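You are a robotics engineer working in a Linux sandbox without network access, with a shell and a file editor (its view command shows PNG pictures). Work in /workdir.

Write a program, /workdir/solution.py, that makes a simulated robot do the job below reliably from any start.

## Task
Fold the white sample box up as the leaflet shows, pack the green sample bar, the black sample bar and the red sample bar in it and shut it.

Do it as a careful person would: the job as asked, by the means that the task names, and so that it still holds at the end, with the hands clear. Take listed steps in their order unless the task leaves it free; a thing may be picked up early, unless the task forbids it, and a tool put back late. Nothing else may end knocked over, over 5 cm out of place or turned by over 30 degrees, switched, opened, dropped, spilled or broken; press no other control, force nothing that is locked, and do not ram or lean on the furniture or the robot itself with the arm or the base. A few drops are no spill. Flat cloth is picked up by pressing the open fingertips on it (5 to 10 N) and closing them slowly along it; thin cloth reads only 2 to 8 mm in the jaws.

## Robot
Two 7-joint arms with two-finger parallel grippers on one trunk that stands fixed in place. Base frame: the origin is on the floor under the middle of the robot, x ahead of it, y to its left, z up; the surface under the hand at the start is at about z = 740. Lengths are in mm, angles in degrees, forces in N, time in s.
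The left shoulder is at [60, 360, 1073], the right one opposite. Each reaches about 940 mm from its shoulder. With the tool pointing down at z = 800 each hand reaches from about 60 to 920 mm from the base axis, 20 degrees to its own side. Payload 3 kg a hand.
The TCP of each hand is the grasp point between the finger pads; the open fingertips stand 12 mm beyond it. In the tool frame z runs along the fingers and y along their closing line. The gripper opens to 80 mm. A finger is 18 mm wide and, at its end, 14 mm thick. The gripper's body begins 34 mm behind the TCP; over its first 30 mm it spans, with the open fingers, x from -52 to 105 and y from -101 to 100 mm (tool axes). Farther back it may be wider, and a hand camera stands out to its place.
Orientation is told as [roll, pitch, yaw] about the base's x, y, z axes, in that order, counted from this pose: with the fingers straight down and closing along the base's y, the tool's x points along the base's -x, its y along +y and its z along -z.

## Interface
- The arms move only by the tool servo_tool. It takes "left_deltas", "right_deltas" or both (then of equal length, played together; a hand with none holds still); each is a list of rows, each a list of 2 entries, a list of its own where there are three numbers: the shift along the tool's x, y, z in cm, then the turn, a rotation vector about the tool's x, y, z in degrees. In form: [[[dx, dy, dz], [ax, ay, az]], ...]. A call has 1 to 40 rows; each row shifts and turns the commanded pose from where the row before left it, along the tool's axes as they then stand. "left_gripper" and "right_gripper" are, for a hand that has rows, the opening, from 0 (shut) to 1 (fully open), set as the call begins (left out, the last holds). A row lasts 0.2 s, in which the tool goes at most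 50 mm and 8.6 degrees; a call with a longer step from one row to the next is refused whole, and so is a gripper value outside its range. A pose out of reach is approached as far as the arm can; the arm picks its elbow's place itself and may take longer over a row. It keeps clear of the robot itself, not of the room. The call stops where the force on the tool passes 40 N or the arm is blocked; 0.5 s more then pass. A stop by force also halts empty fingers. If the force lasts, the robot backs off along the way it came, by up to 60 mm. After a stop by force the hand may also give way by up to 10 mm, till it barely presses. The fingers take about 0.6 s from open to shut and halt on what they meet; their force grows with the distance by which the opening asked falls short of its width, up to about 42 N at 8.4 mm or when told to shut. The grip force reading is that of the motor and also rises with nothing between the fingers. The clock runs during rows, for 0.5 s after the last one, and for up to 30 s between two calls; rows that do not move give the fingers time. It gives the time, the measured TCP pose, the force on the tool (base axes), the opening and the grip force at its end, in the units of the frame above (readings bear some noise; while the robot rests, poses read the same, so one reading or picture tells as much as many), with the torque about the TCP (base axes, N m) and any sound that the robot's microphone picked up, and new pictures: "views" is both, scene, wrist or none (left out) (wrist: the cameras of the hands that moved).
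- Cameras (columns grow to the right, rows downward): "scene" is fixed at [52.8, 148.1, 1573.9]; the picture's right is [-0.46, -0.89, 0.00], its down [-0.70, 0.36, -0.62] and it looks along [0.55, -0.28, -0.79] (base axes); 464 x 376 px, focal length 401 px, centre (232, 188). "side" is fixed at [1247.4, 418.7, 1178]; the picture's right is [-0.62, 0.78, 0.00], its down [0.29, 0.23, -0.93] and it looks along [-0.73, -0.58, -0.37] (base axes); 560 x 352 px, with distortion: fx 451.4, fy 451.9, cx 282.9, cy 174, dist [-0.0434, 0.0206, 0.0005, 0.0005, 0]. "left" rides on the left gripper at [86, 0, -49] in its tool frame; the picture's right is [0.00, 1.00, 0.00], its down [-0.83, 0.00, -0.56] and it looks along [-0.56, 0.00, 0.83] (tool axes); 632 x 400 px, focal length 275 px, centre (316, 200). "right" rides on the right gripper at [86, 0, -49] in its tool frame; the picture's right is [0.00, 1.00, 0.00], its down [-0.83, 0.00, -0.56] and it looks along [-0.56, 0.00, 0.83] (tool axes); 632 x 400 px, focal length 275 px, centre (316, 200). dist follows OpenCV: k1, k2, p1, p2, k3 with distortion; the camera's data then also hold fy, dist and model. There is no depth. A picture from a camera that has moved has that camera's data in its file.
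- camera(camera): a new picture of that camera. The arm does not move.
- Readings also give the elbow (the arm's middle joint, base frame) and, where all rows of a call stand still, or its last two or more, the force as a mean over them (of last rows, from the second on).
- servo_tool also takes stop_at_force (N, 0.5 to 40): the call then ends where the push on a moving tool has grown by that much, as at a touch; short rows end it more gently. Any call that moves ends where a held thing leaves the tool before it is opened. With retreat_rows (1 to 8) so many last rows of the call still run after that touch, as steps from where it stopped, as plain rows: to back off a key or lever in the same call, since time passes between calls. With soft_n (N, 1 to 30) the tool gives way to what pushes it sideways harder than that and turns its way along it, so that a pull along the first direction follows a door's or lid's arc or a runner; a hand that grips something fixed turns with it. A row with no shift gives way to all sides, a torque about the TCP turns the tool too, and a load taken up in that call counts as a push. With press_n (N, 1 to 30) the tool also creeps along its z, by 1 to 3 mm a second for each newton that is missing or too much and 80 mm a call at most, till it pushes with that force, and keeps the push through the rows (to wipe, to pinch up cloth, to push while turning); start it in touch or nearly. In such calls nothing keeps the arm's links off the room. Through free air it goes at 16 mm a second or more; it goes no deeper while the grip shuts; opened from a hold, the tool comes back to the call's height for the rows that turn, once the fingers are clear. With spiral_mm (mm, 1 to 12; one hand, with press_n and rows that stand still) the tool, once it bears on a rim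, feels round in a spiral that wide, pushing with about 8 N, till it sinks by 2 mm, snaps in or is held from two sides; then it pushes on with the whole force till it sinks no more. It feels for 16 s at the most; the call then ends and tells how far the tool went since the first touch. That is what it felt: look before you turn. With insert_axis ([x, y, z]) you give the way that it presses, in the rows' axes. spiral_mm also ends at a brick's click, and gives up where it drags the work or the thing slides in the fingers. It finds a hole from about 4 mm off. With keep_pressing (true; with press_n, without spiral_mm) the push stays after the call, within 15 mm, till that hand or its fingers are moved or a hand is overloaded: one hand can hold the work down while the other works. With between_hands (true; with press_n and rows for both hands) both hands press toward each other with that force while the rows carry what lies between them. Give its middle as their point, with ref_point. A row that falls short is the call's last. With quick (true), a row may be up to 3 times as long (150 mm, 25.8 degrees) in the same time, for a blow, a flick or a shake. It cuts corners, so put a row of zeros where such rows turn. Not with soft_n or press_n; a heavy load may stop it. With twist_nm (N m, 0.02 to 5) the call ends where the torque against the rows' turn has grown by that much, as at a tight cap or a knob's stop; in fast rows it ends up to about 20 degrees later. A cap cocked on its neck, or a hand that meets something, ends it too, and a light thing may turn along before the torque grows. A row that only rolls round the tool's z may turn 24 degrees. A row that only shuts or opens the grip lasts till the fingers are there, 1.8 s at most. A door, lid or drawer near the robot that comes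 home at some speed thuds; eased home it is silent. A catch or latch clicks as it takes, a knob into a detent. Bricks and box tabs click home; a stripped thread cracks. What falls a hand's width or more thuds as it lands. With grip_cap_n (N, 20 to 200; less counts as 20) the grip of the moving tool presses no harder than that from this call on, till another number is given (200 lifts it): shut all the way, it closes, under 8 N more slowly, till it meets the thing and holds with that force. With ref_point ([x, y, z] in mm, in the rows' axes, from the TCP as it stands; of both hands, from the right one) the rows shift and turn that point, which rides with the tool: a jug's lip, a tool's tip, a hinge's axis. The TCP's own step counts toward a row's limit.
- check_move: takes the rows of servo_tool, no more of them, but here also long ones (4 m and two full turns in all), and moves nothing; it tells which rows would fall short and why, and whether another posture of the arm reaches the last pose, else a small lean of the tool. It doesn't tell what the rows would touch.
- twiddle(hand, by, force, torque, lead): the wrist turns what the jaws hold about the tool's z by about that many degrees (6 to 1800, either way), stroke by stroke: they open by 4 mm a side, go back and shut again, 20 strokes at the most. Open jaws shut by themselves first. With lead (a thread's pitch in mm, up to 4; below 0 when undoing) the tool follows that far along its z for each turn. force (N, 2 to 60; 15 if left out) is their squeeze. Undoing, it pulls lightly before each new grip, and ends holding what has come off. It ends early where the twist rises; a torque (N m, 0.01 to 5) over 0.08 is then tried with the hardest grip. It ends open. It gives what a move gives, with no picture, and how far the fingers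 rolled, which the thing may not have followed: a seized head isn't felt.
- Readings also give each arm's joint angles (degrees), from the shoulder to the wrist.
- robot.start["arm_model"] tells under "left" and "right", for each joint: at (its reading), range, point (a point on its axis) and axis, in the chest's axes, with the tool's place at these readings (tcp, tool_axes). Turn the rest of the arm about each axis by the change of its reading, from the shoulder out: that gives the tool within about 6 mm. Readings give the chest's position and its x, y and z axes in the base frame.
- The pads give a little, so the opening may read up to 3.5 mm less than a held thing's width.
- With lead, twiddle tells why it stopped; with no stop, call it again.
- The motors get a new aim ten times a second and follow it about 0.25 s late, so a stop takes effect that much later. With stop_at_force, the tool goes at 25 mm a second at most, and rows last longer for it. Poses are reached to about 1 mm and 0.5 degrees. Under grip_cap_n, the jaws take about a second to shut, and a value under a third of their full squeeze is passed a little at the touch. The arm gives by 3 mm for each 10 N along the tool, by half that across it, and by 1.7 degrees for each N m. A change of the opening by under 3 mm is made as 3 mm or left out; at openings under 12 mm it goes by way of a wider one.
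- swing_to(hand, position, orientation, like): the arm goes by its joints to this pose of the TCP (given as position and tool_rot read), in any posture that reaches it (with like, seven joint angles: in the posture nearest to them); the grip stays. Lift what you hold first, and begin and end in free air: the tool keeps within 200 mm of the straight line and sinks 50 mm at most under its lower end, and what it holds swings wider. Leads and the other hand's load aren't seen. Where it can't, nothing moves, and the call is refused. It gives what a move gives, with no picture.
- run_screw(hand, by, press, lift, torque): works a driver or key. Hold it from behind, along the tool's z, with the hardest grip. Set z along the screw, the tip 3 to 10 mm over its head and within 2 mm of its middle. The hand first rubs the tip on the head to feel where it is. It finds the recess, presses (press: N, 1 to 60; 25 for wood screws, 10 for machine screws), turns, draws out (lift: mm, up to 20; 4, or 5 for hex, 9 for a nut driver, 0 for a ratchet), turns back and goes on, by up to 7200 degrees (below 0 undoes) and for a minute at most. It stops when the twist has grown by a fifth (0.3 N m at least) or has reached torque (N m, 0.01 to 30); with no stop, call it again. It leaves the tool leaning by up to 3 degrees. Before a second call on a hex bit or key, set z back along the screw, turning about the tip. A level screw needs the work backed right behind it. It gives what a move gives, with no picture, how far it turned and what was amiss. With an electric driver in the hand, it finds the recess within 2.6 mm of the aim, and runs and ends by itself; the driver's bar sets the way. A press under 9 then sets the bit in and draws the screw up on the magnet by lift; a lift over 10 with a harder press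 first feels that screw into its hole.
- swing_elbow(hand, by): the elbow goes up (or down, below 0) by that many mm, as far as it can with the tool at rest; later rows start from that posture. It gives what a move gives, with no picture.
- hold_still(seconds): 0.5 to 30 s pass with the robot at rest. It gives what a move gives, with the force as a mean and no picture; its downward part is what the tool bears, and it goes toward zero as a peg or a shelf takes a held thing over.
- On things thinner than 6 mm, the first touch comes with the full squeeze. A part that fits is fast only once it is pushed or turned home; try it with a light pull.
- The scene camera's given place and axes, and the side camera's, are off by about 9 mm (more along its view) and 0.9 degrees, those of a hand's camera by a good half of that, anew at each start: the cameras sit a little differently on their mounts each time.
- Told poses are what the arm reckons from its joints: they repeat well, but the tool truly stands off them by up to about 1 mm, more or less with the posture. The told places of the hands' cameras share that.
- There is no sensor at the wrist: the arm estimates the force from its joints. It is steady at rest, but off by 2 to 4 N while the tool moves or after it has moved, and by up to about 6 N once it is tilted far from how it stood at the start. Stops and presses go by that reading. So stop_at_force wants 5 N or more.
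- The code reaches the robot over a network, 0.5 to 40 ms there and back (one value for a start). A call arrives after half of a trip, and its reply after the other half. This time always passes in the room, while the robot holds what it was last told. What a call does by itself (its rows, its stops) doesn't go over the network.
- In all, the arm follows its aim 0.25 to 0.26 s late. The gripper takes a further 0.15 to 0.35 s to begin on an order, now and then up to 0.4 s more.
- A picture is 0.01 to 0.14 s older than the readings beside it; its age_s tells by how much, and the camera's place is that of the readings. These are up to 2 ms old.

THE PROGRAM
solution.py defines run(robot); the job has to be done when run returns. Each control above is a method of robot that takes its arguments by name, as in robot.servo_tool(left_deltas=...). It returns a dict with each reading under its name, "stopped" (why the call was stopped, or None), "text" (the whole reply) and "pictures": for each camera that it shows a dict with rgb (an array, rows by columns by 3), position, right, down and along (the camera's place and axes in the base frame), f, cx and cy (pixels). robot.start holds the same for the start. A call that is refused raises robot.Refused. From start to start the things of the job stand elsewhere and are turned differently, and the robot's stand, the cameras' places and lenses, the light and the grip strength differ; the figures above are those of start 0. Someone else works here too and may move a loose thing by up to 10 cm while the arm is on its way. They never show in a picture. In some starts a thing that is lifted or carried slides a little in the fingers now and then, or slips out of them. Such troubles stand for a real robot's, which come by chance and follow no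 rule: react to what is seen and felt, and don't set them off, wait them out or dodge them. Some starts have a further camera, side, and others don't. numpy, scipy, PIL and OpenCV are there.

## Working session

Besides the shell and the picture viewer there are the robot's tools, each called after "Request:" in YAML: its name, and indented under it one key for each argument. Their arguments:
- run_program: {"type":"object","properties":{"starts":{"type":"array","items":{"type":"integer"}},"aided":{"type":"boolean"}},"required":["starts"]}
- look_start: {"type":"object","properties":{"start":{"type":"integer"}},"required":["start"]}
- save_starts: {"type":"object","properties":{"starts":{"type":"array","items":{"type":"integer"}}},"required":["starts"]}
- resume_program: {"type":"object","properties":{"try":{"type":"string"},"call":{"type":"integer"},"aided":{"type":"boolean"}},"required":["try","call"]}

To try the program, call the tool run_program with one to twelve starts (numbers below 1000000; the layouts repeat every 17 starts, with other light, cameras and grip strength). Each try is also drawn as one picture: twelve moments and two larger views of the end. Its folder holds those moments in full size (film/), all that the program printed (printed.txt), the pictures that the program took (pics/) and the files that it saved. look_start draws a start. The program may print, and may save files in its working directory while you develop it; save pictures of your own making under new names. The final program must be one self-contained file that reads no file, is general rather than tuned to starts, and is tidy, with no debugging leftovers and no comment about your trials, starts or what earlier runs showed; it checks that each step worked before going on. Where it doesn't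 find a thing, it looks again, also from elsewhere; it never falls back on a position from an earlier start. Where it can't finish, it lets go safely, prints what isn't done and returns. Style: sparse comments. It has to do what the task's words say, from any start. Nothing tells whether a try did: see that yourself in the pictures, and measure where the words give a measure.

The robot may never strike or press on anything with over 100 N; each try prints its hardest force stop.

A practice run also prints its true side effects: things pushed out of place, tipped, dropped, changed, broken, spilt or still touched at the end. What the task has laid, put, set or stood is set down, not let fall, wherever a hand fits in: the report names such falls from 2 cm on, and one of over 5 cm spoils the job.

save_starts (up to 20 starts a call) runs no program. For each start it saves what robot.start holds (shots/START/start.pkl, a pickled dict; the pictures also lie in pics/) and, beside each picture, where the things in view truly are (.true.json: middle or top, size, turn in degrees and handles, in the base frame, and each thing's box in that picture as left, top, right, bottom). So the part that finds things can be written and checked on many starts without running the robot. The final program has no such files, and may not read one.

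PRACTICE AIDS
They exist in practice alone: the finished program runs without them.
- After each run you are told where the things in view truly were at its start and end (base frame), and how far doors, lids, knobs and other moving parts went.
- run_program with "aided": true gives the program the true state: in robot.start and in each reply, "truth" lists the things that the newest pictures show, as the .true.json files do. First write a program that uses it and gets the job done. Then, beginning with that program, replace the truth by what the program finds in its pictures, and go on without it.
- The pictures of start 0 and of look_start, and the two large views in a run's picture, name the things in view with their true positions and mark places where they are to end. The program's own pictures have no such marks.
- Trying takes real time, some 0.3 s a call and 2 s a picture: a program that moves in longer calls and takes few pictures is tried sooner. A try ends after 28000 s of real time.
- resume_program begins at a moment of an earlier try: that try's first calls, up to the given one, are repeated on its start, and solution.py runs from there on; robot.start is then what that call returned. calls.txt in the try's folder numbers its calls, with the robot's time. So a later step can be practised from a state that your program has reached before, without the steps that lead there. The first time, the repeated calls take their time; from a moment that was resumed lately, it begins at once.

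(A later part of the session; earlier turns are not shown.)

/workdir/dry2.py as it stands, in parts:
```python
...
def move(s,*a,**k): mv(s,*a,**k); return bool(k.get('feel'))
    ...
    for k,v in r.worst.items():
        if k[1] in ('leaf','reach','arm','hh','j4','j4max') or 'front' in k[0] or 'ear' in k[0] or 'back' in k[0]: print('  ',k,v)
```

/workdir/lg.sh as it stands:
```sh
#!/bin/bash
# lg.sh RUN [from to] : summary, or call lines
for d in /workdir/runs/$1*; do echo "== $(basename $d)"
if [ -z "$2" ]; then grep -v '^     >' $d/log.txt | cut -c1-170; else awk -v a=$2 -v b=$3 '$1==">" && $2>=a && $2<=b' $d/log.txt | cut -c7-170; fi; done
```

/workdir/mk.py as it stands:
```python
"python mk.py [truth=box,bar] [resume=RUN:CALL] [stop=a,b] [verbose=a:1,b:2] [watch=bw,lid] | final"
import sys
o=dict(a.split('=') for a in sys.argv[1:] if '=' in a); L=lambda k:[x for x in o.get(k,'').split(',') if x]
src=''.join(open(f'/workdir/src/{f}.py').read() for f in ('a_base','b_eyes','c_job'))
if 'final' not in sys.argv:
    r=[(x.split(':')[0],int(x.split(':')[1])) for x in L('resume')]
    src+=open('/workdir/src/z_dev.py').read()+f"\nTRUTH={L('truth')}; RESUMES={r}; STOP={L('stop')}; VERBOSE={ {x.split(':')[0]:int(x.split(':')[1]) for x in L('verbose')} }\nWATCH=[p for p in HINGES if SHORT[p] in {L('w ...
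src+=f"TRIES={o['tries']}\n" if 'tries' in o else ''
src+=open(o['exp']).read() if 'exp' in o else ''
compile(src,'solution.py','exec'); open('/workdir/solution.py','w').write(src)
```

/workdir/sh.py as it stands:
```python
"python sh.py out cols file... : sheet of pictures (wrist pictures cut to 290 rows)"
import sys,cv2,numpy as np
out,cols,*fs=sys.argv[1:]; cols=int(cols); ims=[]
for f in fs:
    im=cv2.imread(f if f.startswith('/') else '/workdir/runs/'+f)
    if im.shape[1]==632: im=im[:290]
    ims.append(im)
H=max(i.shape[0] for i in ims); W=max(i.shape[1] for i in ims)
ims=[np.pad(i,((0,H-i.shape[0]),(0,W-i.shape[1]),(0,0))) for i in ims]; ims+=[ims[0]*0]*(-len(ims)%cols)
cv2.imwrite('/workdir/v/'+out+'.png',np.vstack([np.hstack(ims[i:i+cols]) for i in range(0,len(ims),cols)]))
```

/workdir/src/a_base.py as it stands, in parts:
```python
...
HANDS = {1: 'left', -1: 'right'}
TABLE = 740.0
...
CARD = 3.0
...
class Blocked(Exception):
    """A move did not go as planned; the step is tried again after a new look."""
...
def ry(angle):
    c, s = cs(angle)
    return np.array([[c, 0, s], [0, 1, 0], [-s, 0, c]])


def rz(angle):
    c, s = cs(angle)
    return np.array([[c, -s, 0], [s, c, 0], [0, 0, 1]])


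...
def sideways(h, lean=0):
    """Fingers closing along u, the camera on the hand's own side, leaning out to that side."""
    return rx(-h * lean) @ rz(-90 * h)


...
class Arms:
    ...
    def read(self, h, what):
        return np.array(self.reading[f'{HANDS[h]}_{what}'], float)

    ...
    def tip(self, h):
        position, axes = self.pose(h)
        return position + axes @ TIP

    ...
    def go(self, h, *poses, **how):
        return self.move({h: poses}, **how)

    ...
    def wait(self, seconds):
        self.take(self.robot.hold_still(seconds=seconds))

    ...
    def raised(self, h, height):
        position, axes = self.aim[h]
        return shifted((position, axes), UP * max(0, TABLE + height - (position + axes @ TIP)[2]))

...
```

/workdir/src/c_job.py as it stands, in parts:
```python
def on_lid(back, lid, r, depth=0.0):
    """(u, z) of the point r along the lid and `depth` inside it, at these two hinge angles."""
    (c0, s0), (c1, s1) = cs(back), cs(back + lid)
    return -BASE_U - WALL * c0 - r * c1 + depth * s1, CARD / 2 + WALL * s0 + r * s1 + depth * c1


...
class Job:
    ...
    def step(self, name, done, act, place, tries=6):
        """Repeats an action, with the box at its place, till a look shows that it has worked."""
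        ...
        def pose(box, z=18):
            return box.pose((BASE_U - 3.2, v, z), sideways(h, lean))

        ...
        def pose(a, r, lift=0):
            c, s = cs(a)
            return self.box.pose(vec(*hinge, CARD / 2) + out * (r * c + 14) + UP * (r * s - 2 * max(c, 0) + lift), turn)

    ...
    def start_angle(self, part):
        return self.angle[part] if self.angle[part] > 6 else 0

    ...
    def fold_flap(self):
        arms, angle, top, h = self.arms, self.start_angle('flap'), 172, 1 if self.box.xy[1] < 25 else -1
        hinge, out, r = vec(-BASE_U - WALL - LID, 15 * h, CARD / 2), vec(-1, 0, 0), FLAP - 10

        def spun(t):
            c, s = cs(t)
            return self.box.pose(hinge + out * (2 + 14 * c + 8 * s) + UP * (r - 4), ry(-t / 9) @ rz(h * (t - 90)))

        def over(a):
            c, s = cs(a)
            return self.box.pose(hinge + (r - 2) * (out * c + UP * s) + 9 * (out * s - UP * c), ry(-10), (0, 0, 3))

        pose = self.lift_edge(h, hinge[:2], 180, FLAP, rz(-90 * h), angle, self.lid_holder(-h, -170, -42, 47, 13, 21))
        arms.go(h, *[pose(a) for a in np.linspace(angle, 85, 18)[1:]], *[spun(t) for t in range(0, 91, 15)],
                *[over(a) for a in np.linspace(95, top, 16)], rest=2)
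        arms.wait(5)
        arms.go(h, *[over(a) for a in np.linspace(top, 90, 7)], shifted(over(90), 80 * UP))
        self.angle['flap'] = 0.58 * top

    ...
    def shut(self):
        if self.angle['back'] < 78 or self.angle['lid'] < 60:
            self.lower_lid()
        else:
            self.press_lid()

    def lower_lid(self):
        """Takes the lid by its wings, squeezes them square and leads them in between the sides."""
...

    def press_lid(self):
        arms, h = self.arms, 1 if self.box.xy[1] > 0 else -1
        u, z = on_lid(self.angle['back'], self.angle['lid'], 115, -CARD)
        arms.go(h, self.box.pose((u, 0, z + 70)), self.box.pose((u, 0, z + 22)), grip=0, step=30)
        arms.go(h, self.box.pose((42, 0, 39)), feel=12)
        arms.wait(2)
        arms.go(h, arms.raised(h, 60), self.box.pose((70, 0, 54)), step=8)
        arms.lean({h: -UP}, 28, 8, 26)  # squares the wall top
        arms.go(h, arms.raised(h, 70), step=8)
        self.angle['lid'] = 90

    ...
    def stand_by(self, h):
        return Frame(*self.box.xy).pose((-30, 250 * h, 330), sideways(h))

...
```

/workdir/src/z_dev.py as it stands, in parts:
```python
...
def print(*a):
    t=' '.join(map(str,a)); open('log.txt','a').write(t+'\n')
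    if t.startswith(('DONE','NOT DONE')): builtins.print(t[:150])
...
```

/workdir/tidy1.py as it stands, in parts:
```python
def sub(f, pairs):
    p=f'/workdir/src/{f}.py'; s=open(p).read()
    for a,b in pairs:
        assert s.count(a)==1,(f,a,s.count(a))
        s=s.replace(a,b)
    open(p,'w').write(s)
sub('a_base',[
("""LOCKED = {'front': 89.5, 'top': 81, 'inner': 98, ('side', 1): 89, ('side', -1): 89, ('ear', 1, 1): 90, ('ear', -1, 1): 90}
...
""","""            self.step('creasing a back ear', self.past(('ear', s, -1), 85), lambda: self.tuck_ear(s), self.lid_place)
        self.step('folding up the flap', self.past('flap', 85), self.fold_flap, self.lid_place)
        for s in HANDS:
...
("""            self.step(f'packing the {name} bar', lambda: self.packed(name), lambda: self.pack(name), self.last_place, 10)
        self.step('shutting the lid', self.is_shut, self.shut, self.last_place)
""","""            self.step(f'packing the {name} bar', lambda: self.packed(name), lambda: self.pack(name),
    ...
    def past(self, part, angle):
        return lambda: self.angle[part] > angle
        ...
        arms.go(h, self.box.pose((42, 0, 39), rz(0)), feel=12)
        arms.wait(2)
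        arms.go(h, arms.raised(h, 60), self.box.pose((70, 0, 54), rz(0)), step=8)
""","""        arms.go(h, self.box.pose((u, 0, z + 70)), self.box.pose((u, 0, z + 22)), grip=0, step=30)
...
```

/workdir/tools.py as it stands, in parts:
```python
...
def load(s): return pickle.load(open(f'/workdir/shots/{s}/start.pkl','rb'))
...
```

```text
truly, at the start (base frame, mm): white sample box middle [611.0, -184.0, 741.0], turned 89.0 degrees; green sample bar middle [806.0, -3.0, 749.0], turned 75.0 degrees; white sample box inside top [609.0, -184.0, 743.0], turned 89.0 degrees; black sample bar middle [852.0, -123.0, 749.0], turned -3.0 degrees; red sample bar middle [846.0, -343.0, 749.0], turned 179.0 degrees; sample box leaflet middle [564.0, -428.0, 873.0], turned 173.0 degrees; white sample box right back ear middle [516.0, -64.0, 741.0], turned to 0.0 degrees (shut 90.0, open 0.0); white sample box right lid wing middle [419.0, -72.0, 741.0], turned to 0.0 degrees (shut 90.0, open 0.0); white sample box left back ear middle [511.0, -300.0, 741.0], turned to 0.0 degrees (shut 90.0, open 0.0); white sample box right side middle [613.0, -66.0, 741.0], turned to 0.0 degrees (shut 90.0, open 0.0); white sample box left lid wing middle [415.0, -288.0, 741.0], turned to 0.0 degrees (shut 90.0, open 0.0); white sample box left side middle [609.0, -302.0, 741.0], turned to 0.0 degrees (shut 90.0, open 0.0); white sample box back wall middle [513.0, -182.0, 741.0], turned to -0.0 degrees (shut 90.0, open 0.0); white sample box lid middle [420.0, -180.0, 741.0], turned to 0.0 degrees (shut 90.0, open 0.0); white sample box right front ear middle [714.0, -68.0, 741.0], turned to -0.0 degrees (shut 90.0, open 0.0); white sample box left front ear middle [709.0, -304.0, 741.0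], turned to -0.0 degrees (shut 90.0, open 0.0)
truly, at the end (base frame, mm): white sample box middle [550.0, -40.0, 741.0], turned 90.0 degrees; green sample bar middle [548.0, 19.0, 752.0], turned 90.0 degrees; white sample box inside top [548.0, -40.0, 743.0], turned 90.0 degrees; black sample bar middle [544.0, -102.0, 752.0], turned 89.0 degrees; red sample bar middle [547.0, -40.0, 752.0], turned -90.0 degrees; white sample box wall top middle [623.0, -40.0, 785.0], turned to 89.0 degrees (shut 90.0, open 0.0); white sample box right lid wing middle [547.0, 53.0, 765.0], turned to 87.4 degrees (shut 90.0, open 0.0); white sample box left lid wing middle [548.0, -133.0, 765.0], turned to 87.4 degrees (shut 90.0, open 0.0); white sample box right side middle [550.0, 57.0, 763.0], turned to 89.4 degrees (shut 90.0, open 0.0); white sample box left side middle [550.0, -137.0, 763.0], turned to 89.5 degrees (shut 90.0, open 0.0); white sample box right front ear middle [623.0, 30.0, 763.0], turned to 89.5 degrees (shut 90.0, open 0.0); white sample box left front ear middle [624.0, -109.0, 763.0], turned to 89.5 degrees (shut 90.0, open 0.0); white sample box lid middle [545.0, -40.0, 781.0], turned to 92.3 degrees (shut 90.0, open 0.0); white sample box inner wall middle [620.0, -40.0, 764.0], turned to 90.1 degrees (shut 90.0, open 0.0); white sample box front wall middle [627.0, -40.0, 763.0], turned to 89.3 degrees (shut 90.0, open 0.0); white sample box right back ear middle [477.0, 32.0, 763.0], turned to 90.3 degrees (shut 90.0, open 0.0)
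truly, parts that move: white sample box right back ear turns from 90 (shut) to 0 (open) degrees: 0 at the start, -9.7 to 154.4 on the way, 90.3 at the end; white sample box right lid wing turns from 90 (shut) to 0 (open) degrees: 0 at the start, -1.4 to 92.9 on the way, 87.4 at the end; white sample box left back ear turns from 90 (shut) to 0 (open) degrees: 0 at the start, -4.3 to 158.1 on the way, 91.8 at the end; white sample box right side turns from 90 (shut) to 0 (open) degrees: 0 at the start, -1.1 to 139 on the way, 89.4 at the end; white sample box left lid wing turns from 90 (shut) to 0 (open) degrees: 0 at the start, 0 to 92.9 on the way, 87.4 at the end; white sample box left side turns from 90 (shut) to 0 (open) degrees: 0 at the start, 0 to 136.4 on the way, 89.5 at the end; white sample box back wall turns from 90 (shut) to 0 (open) degrees: -0 at the start, -0.3 to 90.7 on the way, 90.4 at the end; white sample box lid turns from 90 (shut) to 0 (open) degrees: 0 at the start, -0.3 to 92.3 on the way, 92.3 at the end
rolling over the front wall: the edge has slipped off the finger
The box is folded, packed and shut.

start 206: the program ran to its end; ended at 886 s after 403 calls; force stops 0; side effects: none; picture: runs/107_start206/film.png
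truly, at the start (base frame, mm): white sample box middle [540.0, -101.0, 741.0], turned 83.0 degrees; green sample bar middle [797.0, -16.0, 749.0], turned 24.0 degrees; white sample box inside top [539.0, -101.0, 743.0], turned 83.0 degrees; black sample bar middle [808.0, -171.0, 749.0], turned 154.0 degrees; red sample bar middle [790.0, -282.0, 749.0], turned 138.0 degrees; sample box leaflet middle [523.0, -491.0, 873.0], turned 172.0 degrees; white sample box left side middle [527.0, -218.0, 741.0], turned to 0.0 degrees (shut 90.0, open 0.0); white sample box left back ear middle [430.0, -207.0, 741.0], turned to 0.0 degrees (shut 90.0, open 0.0); white sample box left front ear middle [626.0, -230.0, 741.0], turned to -0.0 degrees (shut 90.0, open 0.0); white sample box left lid wing middle [335.0, -186.0, 741.0], turned to 0.0 degrees (shut 90.0, open 0.0); white sample box right front ear middle [654.0, 4.0, 741.0], turned to -0.0 degrees (shut 90.0, open 0.0); white sample box back wall middle [443.0, -90.0, 741.0], turned to -0.0 degrees (shut 90.0, open 0.0); white sample box right side middle [554.0, 16.0, 741.0], turned to 0.0 degrees (shut 90.0, open 0.0); white sample box front wall middle [638.0, -113.0, 741.0], turned to -0.0 degrees (shut 90.0, open 0.0); white sample box wall top middle [663.0, -115.0, 741.0], turned to -0.0 degrees (shut 90.0, open 0.0); white sample box lid middle [350.0, -79.0, 741.0], turned to 0.0 degrees (shut 90.0, open 0.0)
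truly, at the end (base frame, mm): white sample box middle [550.0, -40.0, 741.0], turned 90.0 degrees; green sample bar middle [552.0, 24.0, 752.0], turned 87.0 degrees; white sample box inside top [548.0, -40.0, 743.0], turned 90.0 degrees; black sample bar middle [544.0, -101.0, 752.0], turned -91.0 degrees; red sample bar middle [546.0, -41.0, 752.0], turned -90.0 degrees; white sample box right lid wing middle [548.0, 53.0, 765.0], turned to 87.4 degrees (shut 90.0, open 0.0); white sample box wall top middle [623.0, -40.0, 785.0], turned to 90.1 degrees (shut 90.0, open 0.0); white sample box right side middle [550.0, 57.0, 763.0], turned to 89.5 degrees (shut 90.0, open 0.0); white sample box left lid wing middle [547.0, -132.0, 765.0], turned to 87.4 degrees (shut 90.0, open 0.0); white sample box right front ear middle [624.0, 30.0, 763.0], turned to 89.5 degrees (shut 90.0, open 0.0); white sample box left side middle [550.0, -136.0, 763.0], turned to 89.4 degrees (shut 90.0, open 0.0); white sample box left front ear middle [623.0, -109.0, 763.0], turned to 89.5 degrees (shut 90.0, open 0.0); white sample box lid middle [545.0, -40.0, 782.0], turned to 92.0 degrees (shut 90.0, open 0.0); white sample box inner wall middle [620.0, -40.0, 763.0], turned to 88.9 degrees (shut 90.0, open 0.0); white sample box right back ear middle [478.0, 33.0, 763.0], turned to 93.1 degrees (shut 90.0, open 0.0); white sample box front wall middle [627.0, -40.0, 763.0], turned to 89.3 degrees (shut 90.0, open 0.0)
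truly, parts that move: white sample box left side turns from 90 (shut) to 0 (open) degrees: 0 at the start, 0 to 138.4 on the way, 89.4 at the end; white sample box left back ear turns from 90 (shut) to 0 (open) degrees: 0 at the start, -8.5 to 154.5 on the way, 90.2 at the end; white sample box left front ear turns from 90 (shut) to 0 (open) degrees: -0 at the start, -8.5 to 140.7 on the way, 89.5 at the end; white sample box left lid wing turns from 90 (shut) to 0 (open) degrees: 0 at the start, 0 to 92.9 on the way, 87.4 at the end; white sample box right front ear turns from 90 (shut) to 0 (open) degrees: -0 at the start, -4.3 to 141.1 on the way, 89.5 at the end; white sample box back wall turns from 90 (shut) to 0 (open) degrees: -0 at the start, -0.2 to 90.7 on the way, 90.4 at the end; white sample box right side turns from 90 (shut) to 0 (open) degrees: 0 at the start, -0.4 to 136.5 on the way, 89.5 at the end; white sample box front wall turns from 90 (shut) to 0 (open) degrees: -0 at the start, -0.4 to 92.1 on the way, 89.3 at the end
The box is folded, packed and shut.

start 207: the program ran to its end; ended at 922 s after 420 calls; force stops 0; side effects: none; picture: runs/107_start207/film.png
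truly, at the start (base frame, mm): white sample box middle [585.0, -228.0, 741.0], turned 55.0 degrees; green sample bar middle [790.0, -54.0, 749.0], turned -70.0 degrees; white sample box inside top [583.0, -227.0, 743.0], turned 55.0 degrees; black sample bar middle [812.0, -158.0, 749.0], turned 30.0 degrees; red sample bar middle [776.0, -380.0, 749.0], turned 96.0 degrees; sample box leaflet middle [499.0, -542.0, 873.0], turned 178.0 degrees; white sample box left front ear middle [599.0, -382.0, 741.0], turned to -0.0 degrees (shut 90.0, open 0.0); white sample box left side middle [517.0, -325.0, 741.0], turned to 0.0 degrees (shut 90.0, open 0.0); white sample box right lid wing middle [487.0, -28.0, 741.0], turned to 0.0 degrees (shut 90.0, open 0.0); white sample box right back ear middle [572.0, -76.0, 741.0], turned to 0.0 degrees (shut 90.0, open 0.0); white sample box left back ear middle [437.0, -269.0, 741.0], turned to 0.0 degrees (shut 90.0, open 0.0); white sample box front wall middle [665.0, -284.0, 741.0], turned to -0.0 degrees (shut 90.0, open 0.0); white sample box wall top middle [686.0, -299.0, 741.0], turned to -0.0 degrees (shut 90.0, open 0.0); white sample box right side middle [652.0, -131.0, 741.0], turned to 0.0 degrees (shut 90.0, open 0.0); white sample box inner wall middle [706.0, -313.0, 741.0], turned to 0.0 degrees (shut 90.0, open 0.0); white sample box lid middle [428.0, -119.0, 741.0], turned to 0.0 degrees (shut 90.0, open 0.0)
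truly, at the end (base frame, mm): white sample box middle [551.0, -94.0, 741.0], turned 90.0 degrees; green sample bar middle [551.0, -29.0, 752.0], turned -92.0 degrees; white sample box inside top [549.0, -94.0, 743.0], turned 90.0 degrees; black sample bar middle [552.0, -154.0, 752.0], turned 90.0 degrees; red sample bar middle [549.0, -95.0, 752.0], turned 89.0 degrees; white sample box right lid wing middle [549.0, -2.0, 765.0], turned to 87.4 degrees (shut 90.0, open 0.0); white sample box wall top middle [624.0, -95.0, 785.0], turned to 89.9 degrees (shut 90.0, open 0.0); white sample box right side middle [551.0, 2.0, 763.0], turned to 89.4 degrees (shut 90.0, open 0.0); white sample box left lid wing middle [548.0, -187.0, 765.0], turned to 87.4 degrees (shut 90.0, open 0.0); white sample box right front ear middle [625.0, -25.0, 763.0], turned to 89.5 degrees (shut 90.0, open 0.0); white sample box left side middle [550.0, -191.0, 763.0], turned to 89.4 degrees (shut 90.0, open 0.0); white sample box left front ear middle [624.0, -164.0, 763.0], turned to 89.5 degrees (shut 90.0, open 0.0); white sample box lid middle [546.0, -94.0, 781.0], turned to 92.2 degrees (shut 90.0, open 0.0); white sample box inner wall middle [620.0, -95.0, 763.0], turned to 89.1 degrees (shut 90.0, open 0.0); white sample box front wall middle [628.0, -95.0, 763.0], turned to 89.3 degrees (shut 90.0, open 0.0); white sample box right back ear middle [478.0, -22.0, 763.0], turned to 91.0 degrees (shut 90.0, open 0.0)
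truly, parts that move: white sample box left front ear turns from 90 (shut) to 0 (open) degrees: -0 at the start, -7.8 to 140.3 on the way, 89.5 at the end; white sample box left side turns from 90 (shut) to 0 (open) degrees: 0 at the start, 0 to 138.1 on the way, 89.4 at the end; white sample box right lid wing turns from 90 (shut) to 0 (open) degrees: 0 at the start, -2.1 to 88.1 on the way, 87.4 at the end; white sample box right back ear turns from 90 (shut) to 0 (open) degrees: 0 at the start, -7.2 to 156.2 on the way, 91 at the end; white sample box left back ear turns from 90 (shut) to 0 (open) degrees: 0 at the start, -7.7 to 155.7 on the way, 90.8 at the end; white sample box front wall turns from 90 (shut) to 0 (open) degrees: -0 at the start, -0.5 to 92.4 on the way, 89.3 at the end; white sample box wall top turns from 90 (shut) to 0 (open) degrees: -0 at the start, -0.1 to 97.9 on the way, 89.9 at the end; white sample box right side turns from 90 (shut) to 0 (open) degrees: 0 at the start, -0.7 to 137.8 on the way, 89.4 at the end
The box is folded, packed and shut.

start 208: the program ran to its end; ended at 989 s after 456 calls; force stops 0; side effects: none; picture: runs/107_start208/film.png
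truly, at the start (base frame, mm): white sample box middle [609.0, -185.0, 741.0], turned 126.0 degrees; green sample bar middle [834.0, -71.0, 749.0], turned -156.0 degrees; white sample box inside top [608.0, -186.0, 743.0], turned 126.0 degrees; black sample bar middle [893.0, -207.0, 749.0], turned 179.0 degrees; red sample bar middle [830.0, -381.0, 749.0], turned 98.0 degrees; white sample box lid flap middle [382.0, -348.0, 741.0], turned to 0.0 degrees (shut 90.0, open 0.0); white sample box lid middle [454.0, -296.0, 741.0], turned to 0.0 degrees (shut 90.0, open 0.0); white sample box left lid wing middle [515.0, -386.0, 741.0], turned to 0.0 degrees (shut 90.0, open 0.0); white sample box right lid wing middle [388.0, -210.0, 741.0], turned to 0.0 degrees (shut 90.0, open 0.0); white sample box back wall middle [529.0, -242.0, 741.0], turned to -0.0 degrees (shut 90.0, open 0.0); white sample box right side middle [540.0, -89.0, 741.0], turned to 0.0 degrees (shut 90.0, open 0.0); white sample box left back ear middle [599.0, -338.0, 741.0], turned to 0.0 degrees (shut 90.0, open 0.0); white sample box right front ear middle [622.0, -31.0, 741.0], turned to -0.0 degrees (shut 90.0, open 0.0); white sample box right back ear middle [461.0, -146.0, 741.0], turned to 0.0 degrees (shut 90.0, open 0.0); sample box leaflet middle [622.0, -567.0, 873.0], turned -176.0 degrees; white sample box left side middle [678.0, -281.0, 741.0], turned to 0.0 degrees (shut 90.0, open 0.0)
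truly, at the end (base frame, mm): white sample box middle [550.0, -94.0, 741.0], turned 89.0 degrees; green sample bar middle [552.0, -35.0, 752.0], turned -91.0 degrees; white sample box inside top [549.0, -94.0, 743.0], turned 89.0 degrees; black sample bar middle [548.0, -156.0, 752.0], turned -90.0 degrees; red sample bar middle [548.0, -94.0, 752.0], turned 90.0 degrees; white sample box right lid wing middle [548.0, -1.0, 765.0], turned to 87.4 degrees (shut 90.0, open 0.0); white sample box left lid wing middle [547.0, -186.0, 765.0], turned to 87.4 degrees (shut 90.0, open 0.0); white sample box wall top middle [624.0, -94.0, 785.0], turned to 90.5 degrees (shut 90.0, open 0.0); white sample box right side middle [551.0, 3.0, 763.0], turned to 89.4 degrees (shut 90.0, open 0.0); white sample box left side middle [549.0, -190.0, 763.0], turned to 89.5 degrees (shut 90.0, open 0.0); white sample box left front ear middle [623.0, -164.0, 763.0], turned to 89.5 degrees (shut 90.0, open 0.0); white sample box right front ear middle [624.0, -25.0, 763.0], turned to 89.5 degrees (shut 90.0, open 0.0); white sample box lid middle [546.0, -94.0, 781.0], turned to 92.2 degrees (shut 90.0, open 0.0); white sample box inner wall middle [620.0, -94.0, 763.0], turned to 88.6 degrees (shut 90.0, open 0.0); white sample box front wall middle [627.0, -94.0, 763.0], turned to 89.3 degrees (shut 90.0, open 0.0); white sample box right back ear middle [478.0, -21.0, 763.0], turned to 91.0 degrees (shut 90.0, open 0.0)
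truly, parts that move: white sample box lid flap turns from 90 (shut) to 0 (open) degrees: 0 at the start, 0 to 170.2 on the way, 99.9 at the end; white sample box lid turns from 90 (shut) to 0 (open) degrees: 0 at the start, -0.3 to 92.2 on the way, 92.2 at the end; white sample box left lid wing turns from 90 (shut) to 0 (open) degrees: 0 at the start, 0 to 92.5 on the way, 87.4 at the end; white sample box right lid wing turns from 90 (shut) to 0 (open) degrees: 0 at the start, -1.6 to 91.6 on the way, 87.4 at the end; white sample box back wall turns from 90 (shut) to 0 (open) degrees: -0 at the start, -0.8 to 90.7 on the way, 90.4 at the end; white sample box right side turns from 90 (shut) to 0 (open) degrees: 0 at the start, -0.3 to 138.6 on the way, 89.4 at the end; white sample box left back ear turns from 90 (shut) to 0 (open) degrees: 0 at the start, -6 to 158.8 on the way, 92.5 at the end; white sample box right front ear turns from 90 (shut) to 0 (open) degrees: -0 at the start, -8.9 to 139.3 on the way, 89.5 at the end
The box is folded, packed and shut.

start 209: the program ran to its end; ended at 1069 s after 483 calls; force stops 0; side effects: none; picture: runs/107_start209/film.png
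truly, at the start (base frame, mm): white sample box middle [585.0, -51.0, 741.0], turned 110.0 degrees; green sample bar middle [780.0, 52.0, 749.0], turned -121.0 degrees; white sample box inside top [584.0, -51.0, 743.0], turned 110.0 degrees; black sample bar middle [825.0, -107.0, 749.0], turned -32.0 degrees; red sample bar middle [835.0, -339.0, 749.0], turned 161.0 degrees; sample box leaflet middle [540.0, -414.0, 873.0], turned 173.0 degrees; white sample box left lid wing middle [440.0, -219.0, 741.0], turned to 0.0 degrees (shut 90.0, open 0.0); white sample box left back ear middle [534.0, -195.0, 741.0], turned to 0.0 degrees (shut 90.0, open 0.0); white sample box right side middle [545.0, 60.0, 741.0], turned to 0.0 degrees (shut 90.0, open 0.0); white sample box right front ear middle [639.0, 94.0, 741.0], turned to -0.0 degrees (shut 90.0, open 0.0); white sample box right back ear middle [453.0, 26.0, 741.0], turned to 0.0 degrees (shut 90.0, open 0.0); white sample box left side middle [626.0, -162.0, 741.0], turned to 0.0 degrees (shut 90.0, open 0.0); white sample box lid middle [406.0, -117.0, 741.0], turned to 0.0 degrees (shut 90.0, open 0.0); white sample box back wall middle [493.0, -85.0, 741.0], turned to -0.0 degrees (shut 90.0, open 0.0); white sample box front wall middle [678.0, -17.0, 741.0], turned to -0.0 degrees (shut 90.0, open 0.0); white sample box lid flap middle [322.0, -147.0, 741.0], turned to 0.0 degrees (shut 90.0, open 0.0)
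truly, at the end (base frame, mm): white sample box middle [550.0, 2.0, 741.0], turned 92.0 degrees; green sample bar middle [547.0, 67.0, 752.0], turned -88.0 degrees; white sample box inside top [549.0, 2.0, 743.0], turned 92.0 degrees; black sample bar middle [548.0, -59.0, 752.0], turned 92.0 degrees; red sample bar middle [543.0, 3.0, 752.0], turned -89.0 degrees; white sample box left lid wing middle [551.0, -91.0, 765.0], turned to 87.4 degrees (shut 90.0, open 0.0); white sample box left side middle [553.0, -95.0, 763.0], turned to 89.4 degrees (shut 90.0, open 0.0); white sample box wall top middle [624.0, 4.0, 785.0], turned to 89.2 degrees (shut 90.0, open 0.0); white sample box right lid wing middle [545.0, 94.0, 765.0], turned to 87.4 degrees (shut 90.0, open 0.0); white sample box left front ear middle [626.0, -66.0, 763.0], turned to 89.5 degrees (shut 90.0, open 0.0); white sample box right front ear middle [622.0, 74.0, 763.0], turned to 89.5 degrees (shut 90.0, open 0.0); white sample box right side middle [548.0, 98.0, 763.0], turned to 89.4 degrees (shut 90.0, open 0.0); white sample box lid middle [546.0, 2.0, 782.0], turned to 91.8 degrees (shut 90.0, open 0.0); white sample box left back ear middle [480.0, -73.0, 763.0], turned to 90.6 degrees (shut 90.0, open 0.0); white sample box inner wall middle [620.0, 4.0, 764.0], turned to 89.8 degrees (shut 90.0, open 0.0); white sample box front wall middle [627.0, 4.0, 763.0], turned to 89.3 degrees (shut 90.0, open 0.0)
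truly, parts that move: white sample box left lid wing turns from 90 (shut) to 0 (open) degrees: 0 at the start, 0 to 90.4 on the way, 87.4 at the end; white sample box left back ear turns from 90 (shut) to 0 (open) degrees: 0 at the start, -8 to 155 on the way, 90.6 at the end; white sample box right side turns from 90 (shut) to 0 (open) degrees: 0 at the start, -1.5 to 135.7 on the way, 89.4 at the end; white sample box right front ear turns from 90 (shut) to 0 (open) degrees: -0 at the start, -2.7 to 139.9 on the way, 89.5 at the end; white sample box right back ear turns from 90 (shut) to 0 (open) degrees: 0 at the start, -2.7 to 157.1 on the way, 91.7 at the end; white sample box left side turns from 90 (shut) to 0 (open) degrees: 0 at the start, 0 to 138.2 on the way, 89.4 at the end; white sample box lid turns from 90 (shut) to 0 (open) degrees: 0 at the start, -0.2 to 91.9 on the way, 91.8 at the end; white sample box back wall turns from 90 (shut) to 0 (open) degrees: -0 at the start, -1 to 90.6 on the way, 90.4 at the end
rolling over the front wall: the edge has slipped off the finger
The box is folded, packed and shut.
```

View /workdir/runs/107_start201/film.png

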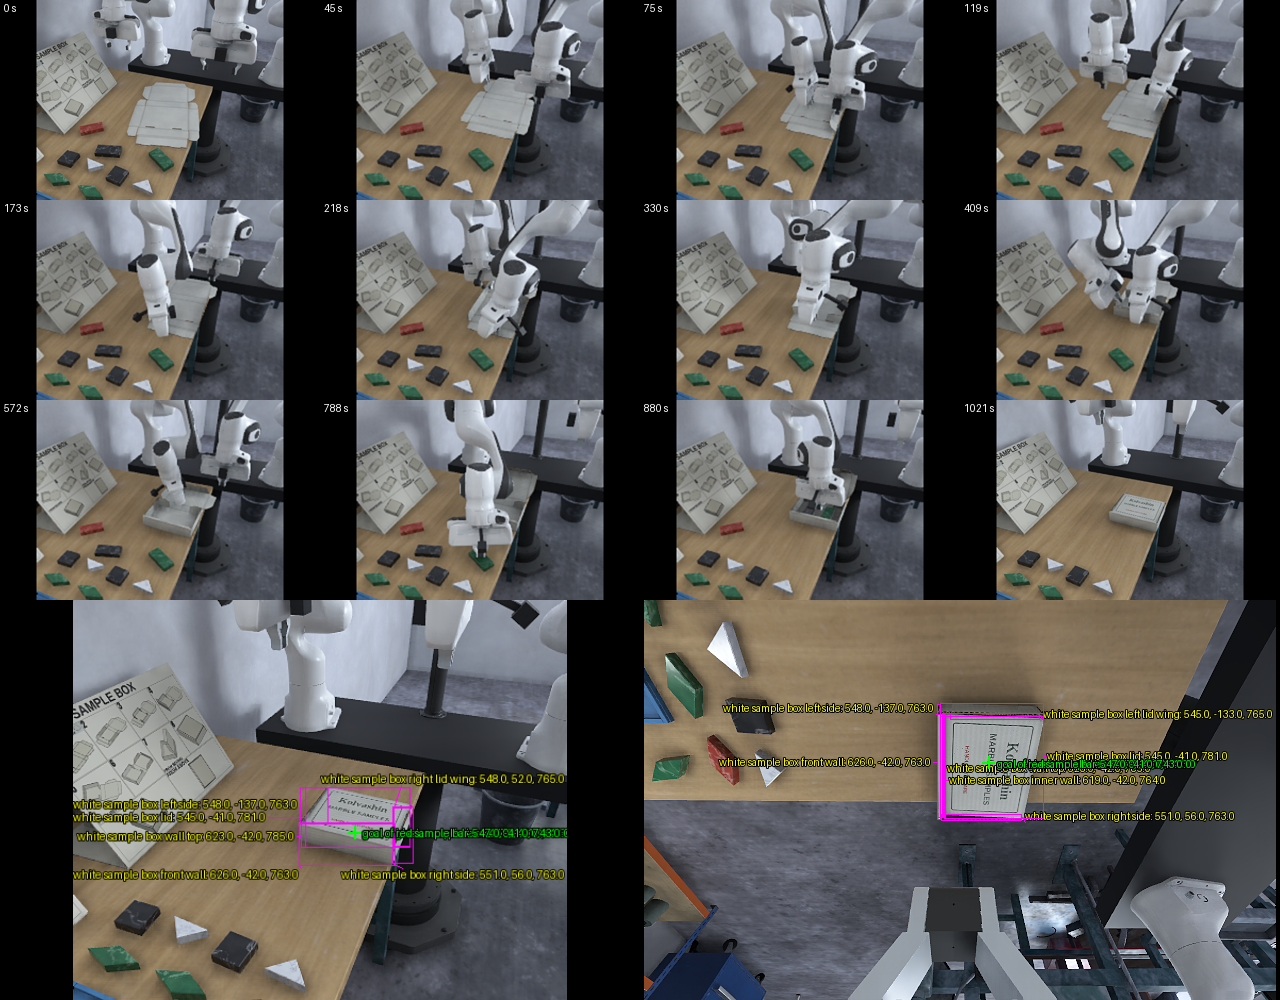

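```bash
cd /workdir; cp solution.py solution_107.py; python sh.py ends 5 $(for i in 0 1 2 3 4 5 6 7 8 9; do ls runs/107_start20$i/film/11_* | sed 's/runs\///'; done); head -3 runs/107_start201/calls.txt
```

```text
1 1.5 s servo_tool
2 4.8 s servo_tool
3 4.8 s camera
```

View /workdir/v/ends.png

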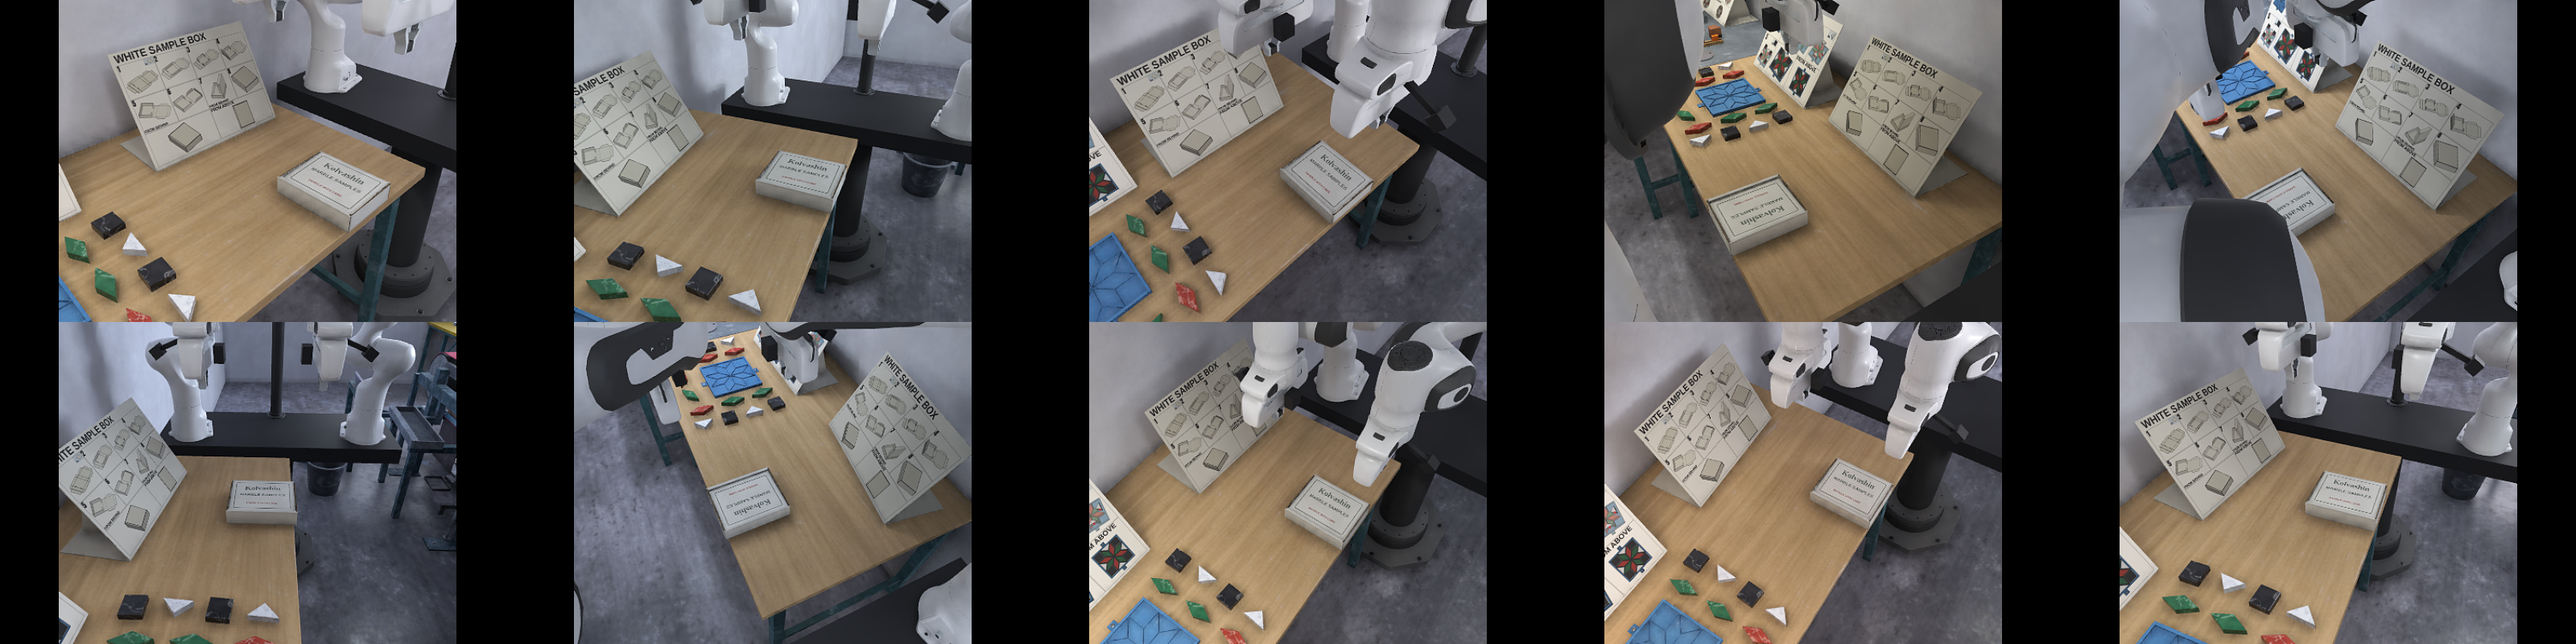

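```bash
cd /workdir ; python - <<'E'
import json
T=json.load(open('/workdir/shots/0/pics/'+[f for f in __import__('os').listdir('/workdir/shots/0/pics') if f.endswith('scene.true.json')][0]))
T=T if isinstance(T,list) else list(T.values())[0]
for t in T:
    if 'flap' in t['name'] or t['name'].endswith('box lid') or 'inside' in t['name']: print(t)
E
```

```text
  File "<stdin>", line 4, in <module>
TypeError: 'float' object is not iterable
```

```bash
cd /workdir; cat > ed109.py <<'E'
exec(open('tidy1.py').read().split("sub('a_base'")[0])
sub('c_job',[
("self.past('flap', 85)","self.past('flap', 74)"),
("self.start_angle('flap'), 172,","self.start_angle('flap'), 157,"),
("self.step('shutting the lid', self.is_shut, self.shut, self.last_place)","self.step('shutting the lid', self.is_shut, self.shut, self.last_place, tries=10)"),
('''            self.lower_lid()
        else:
''','''            self.lower_lid()
        elif self.angle['back'] + self.angle['lid'] < 171:
            self.tuck_flap()
        else:
'''),
('''    def press_lid(self):
''','''    def tuck_flap(self):
        """The left hand bends the flap in behind the front wall while the right presses the lid down."""
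        def guide(u, z=55):
            return self.box.pose((u, 55, z), ry(18) @ rz(-180), (-9, 0, 12))

        def press(lid, lift=0):
            u, z = on_lid(90, lid, 105, -CARD / 2)
            return self.box.pose((u, -55, z + lift), ry(lid - 90) @ sideways(-1, 32), (-9, 0, 12))

        arms, start = self.arms, self.angle['back'] + self.angle['lid'] - 90
        arms.move({1: [guide(90, 200), guide(85)], -1: [press(start, 110), press(start, 16)]}, grip=0, step=25)
        arms.go(1, guide(62.5), guard=12)
        arms.go(-1, press(start), press(79), guard=14)
        arms.go(1, guide(85, 57), guide(95, 130), step=15)
        arms.go(-1, press(87), guard=16)
        arms.go(-1, press(87, 80), step=20)
        self.angle.update(back=90, lid=87)

    def press_lid(self):
'''),
('''        arms.wait(2)
        arms.go(h, arms.raised(h, 60)''','''        if arms.tip(h)[2] > TABLE + 54:
            raise Blocked('something holds the lid up')
        arms.wait(2)
        arms.go(h, arms.raised(h, 60)'''),
])
E
python ed109.py; sed -i "s/ or 'back' in k\[0\]: print/ or 'back' in k[0] or 'lid' in k[0]: print/" dry2.py;  (python dry2.py 11,7 12 > /tmp/a.txt 2>&1 & python dry2.py 4,1 12 > /tmp/b.txt 2>&1; wait); cat /tmp/a.txt /tmp/b.txt | cut -c1-150 | grep "start\|lid'\|Error\|line"
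```

```text
start 11 time 709 calls 278
start 7 time 702 calls 271
start 4 time 706 calls 278
start 1 time 709 calls 278
   ('ting the lid', 'leaf') (23, ('cam', 'lower_lid', 549))
```

```bash
cd /workdir && cat > ed110.py <<'E'
exec(open('tidy1.py').read().split("sub('a_base'")[0])
sub('c_job',[
('''            self.lower_lid()
        elif self.angle['back'] + self.angle['lid'] < 171:
            self.tuck_flap()
        else:
            self.press_lid()
''','''            self.lower_lid()
            return
        if self.angle['back'] + self.angle['lid'] < 171:
            self.tuck_flap()
        self.press_lid()
'''),
('''        arms.go(-1, press(87), guard=16)
        arms.go(-1, press(87, 80), step=20)
        self.angle.update(back=90, lid=87)
''','''        arms.go(-1, press(79, 60), step=20)
        arms.move({h: [self.stand_by(h)] for h in HANDS})
        self.angle.update(back=90, lid=79)
'''),
("self.last_place, tries=10)","self.last_place, tries=8)"),
])
E
python ed110.py;  (python dry2.py 11,7 25 > /tmp/a.txt 2>&1 & python dry2.py 4,1 25 > /tmp/b.txt 2>&1; wait); cat /tmp/a.txt /tmp/b.txt | cut -c1-150 | grep "start\|lid'\|Error\|line"; ./lg.sh 100_start110 | grep -n "flap\|back ear"; ./lg.sh 099_start106 | grep "flap\|back ear"
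```

```text
start 11 time 724 calls 284
   ('ting the lid', 'hh') (21, ('body-body', 'tuck_flap', 574))
start 7 time 716 calls 277
   ('ting the lid', 'hh') (21, ('body-body', 'tuck_flap', 574))
start 4 time 721 calls 284
   ('ting the lid', 'hh') (21, ('body-body', 'tuck_flap', 574))
start 1 time 724 calls 284
   ('ting the lid', 'leaf') (23, ('cam', 'lower_lid', 549))
   ('ting the lid', 'hh') (21, ('body-body', 'tuck_flap', 574))
13:200 456s a back ear 0 (578,57,0)   
14:214 486s a back ear 1 (579,56,0) be+=90  
15:228 515s a back ear 1 (578,56,0) be-=92  
16:251 570s up the flap 1 (581,61,2) lf=99  
216 485s a back ear 0 (575,-94,0)   
230 514s a back ear 1 (574,-95,1) be+=93  
244 543s a back ear 1 (576,-96,2) be-=90  
267 596s up the flap 1 (579,-99,1) lf=99  
```

```bash
cd /workdir && python mk.py resume=100_start110:228,099_start106:244 verbose=lid:4 watch=bw,lid,lf,wt
```

```text
(no output)
```

Request:
resume_program:
  try: "100_start110"
  call: 228
  aided: true

```text
start 110: the program ran to its end; ended at 987 s after 302 calls; force stops 0; side effects: none; picture: runs/108_start110/film.png
truly, at the start (base frame, mm): white sample box middle [569.0, -18.0, 741.0], turned 99.0 degrees; green sample bar middle [831.0, 69.0, 749.0], turned 25.0 degrees; white sample box inside top [567.0, -18.0, 743.0], turned 99.0 degrees; black sample bar middle [819.0, -60.0, 749.0], turned -30.0 degrees; red sample bar middle [818.0, -175.0, 749.0], turned 96.0 degrees; sample box leaflet middle [564.0, -351.0, 873.0], turned -169.0 degrees; white sample box left side middle [586.0, -134.0, 741.0], turned to 0.0 degrees (shut 90.0, open 0.0); white sample box left front ear middle [686.0, -119.0, 741.0], turned to -0.0 degrees (shut 90.0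, open 0.0); white sample box left back ear middle [490.0, -149.0, 741.0], turned to 0.0 degrees (shut 90.0, open 0.0); white sample box right front ear middle [651.0, 114.0, 741.0], turned to -0.0 degrees (shut 90.0, open 0.0); white sample box front wall middle [666.0, -3.0, 741.0], turned to -0.0 degrees (shut 90.0, open 0.0); white sample box right side middle [551.0, 99.0, 741.0], turned to 0.0 degrees (shut 90.0, open 0.0); white sample box wall top middle [691.0, 1.0, 741.0], turned to -0.0 degrees (shut 90.0, open 0.0); white sample box left lid wing middle [393.0, -153.0, 741.0], turned to 0.0 degrees (shut 90.0, open 0.0); white sample box inner wall middle [715.0, 4.0, 741.0], turned to 0.0 degrees (shut 90.0, open 0.0); black marble square middle [917.0, -201.0, 749.0], turned -178.0 degrees
truly, at the end (base frame, mm): white sample box inside top [546.0, 55.0, 743.0], turned 91.0 degrees; white sample box left lid wing middle [547.0, -38.0, 765.0], turned to 87.4 degrees (shut 90.0, open 0.0); white sample box wall top middle [621.0, 57.0, 785.0], turned to 89.1 degrees (shut 90.0, open 0.0); white sample box right lid wing middle [543.0, 148.0, 765.0], turned to 87.4 degrees (shut 90.0, open 0.0); white sample box left side middle [550.0, -42.0, 763.0], turned to 89.4 degrees (shut 90.0, open 0.0); white sample box right side middle [545.0, 152.0, 763.0], turned to 89.4 degrees (shut 90.0, open 0.0); white sample box lid middle [543.0, 55.0, 781.0], turned to 92.0 degrees (shut 90.0, open 0.0); white sample box inner wall middle [617.0, 56.0, 764.0], turned to 89.9 degrees (shut 90.0, open 0.0); white sample box front wall middle [625.0, 57.0, 763.0], turned to 89.3 degrees (shut 90.0, open 0.0); white sample box lid flap middle [613.0, 56.0, 761.0],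 turned to 92.2 degrees (shut 90.0, open 0.0); sample box leaflet middle [564.0, -351.0, 873.0], turned -169.0 degrees; white sample box back wall middle [471.0, 53.0, 763.0], turned to 90.4 degrees (shut 90.0, open 0.0)
truly, parts that move: white sample box left side turns from 90 (shut) to 0 (open) degrees: 0 at the start, 0 to 136.4 on the way, 89.4 at the end; white sample box left front ear turns from 90 (shut) to 0 (open) degrees: -0 at the start, -4.1 to 140 on the way, 89.5 at the end; white sample box left back ear turns from 90 (shut) to 0 (open) degrees: 0 at the start, -4.1 to 156.7 on the way, 92 at the end; white sample box right front ear turns from 90 (shut) to 0 (open) degrees: -0 at the start, -7.8 to 139.7 on the way, 89.5 at the end; white sample box front wall turns from 90 (shut) to 0 (open) degrees: -0 at the start, -0.2 to 92.1 on the way, 89.3 at the end; white sample box right side turns from 90 (shut) to 0 (open) degrees: 0 at the start, -0.8 to 138.1 on the way, 89.4 at the end; white sample box wall top turns from 90 (shut) to 0 (open) degrees: -0 at the start, -0.1 to 97.9 on the way, 89.1 at the end; white sample box left lid wing turns from 90 (shut) to 0 (open) degrees: 0 at the start, 0 to 93.5 on the way, 87.4 at the end
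DONE 987
```

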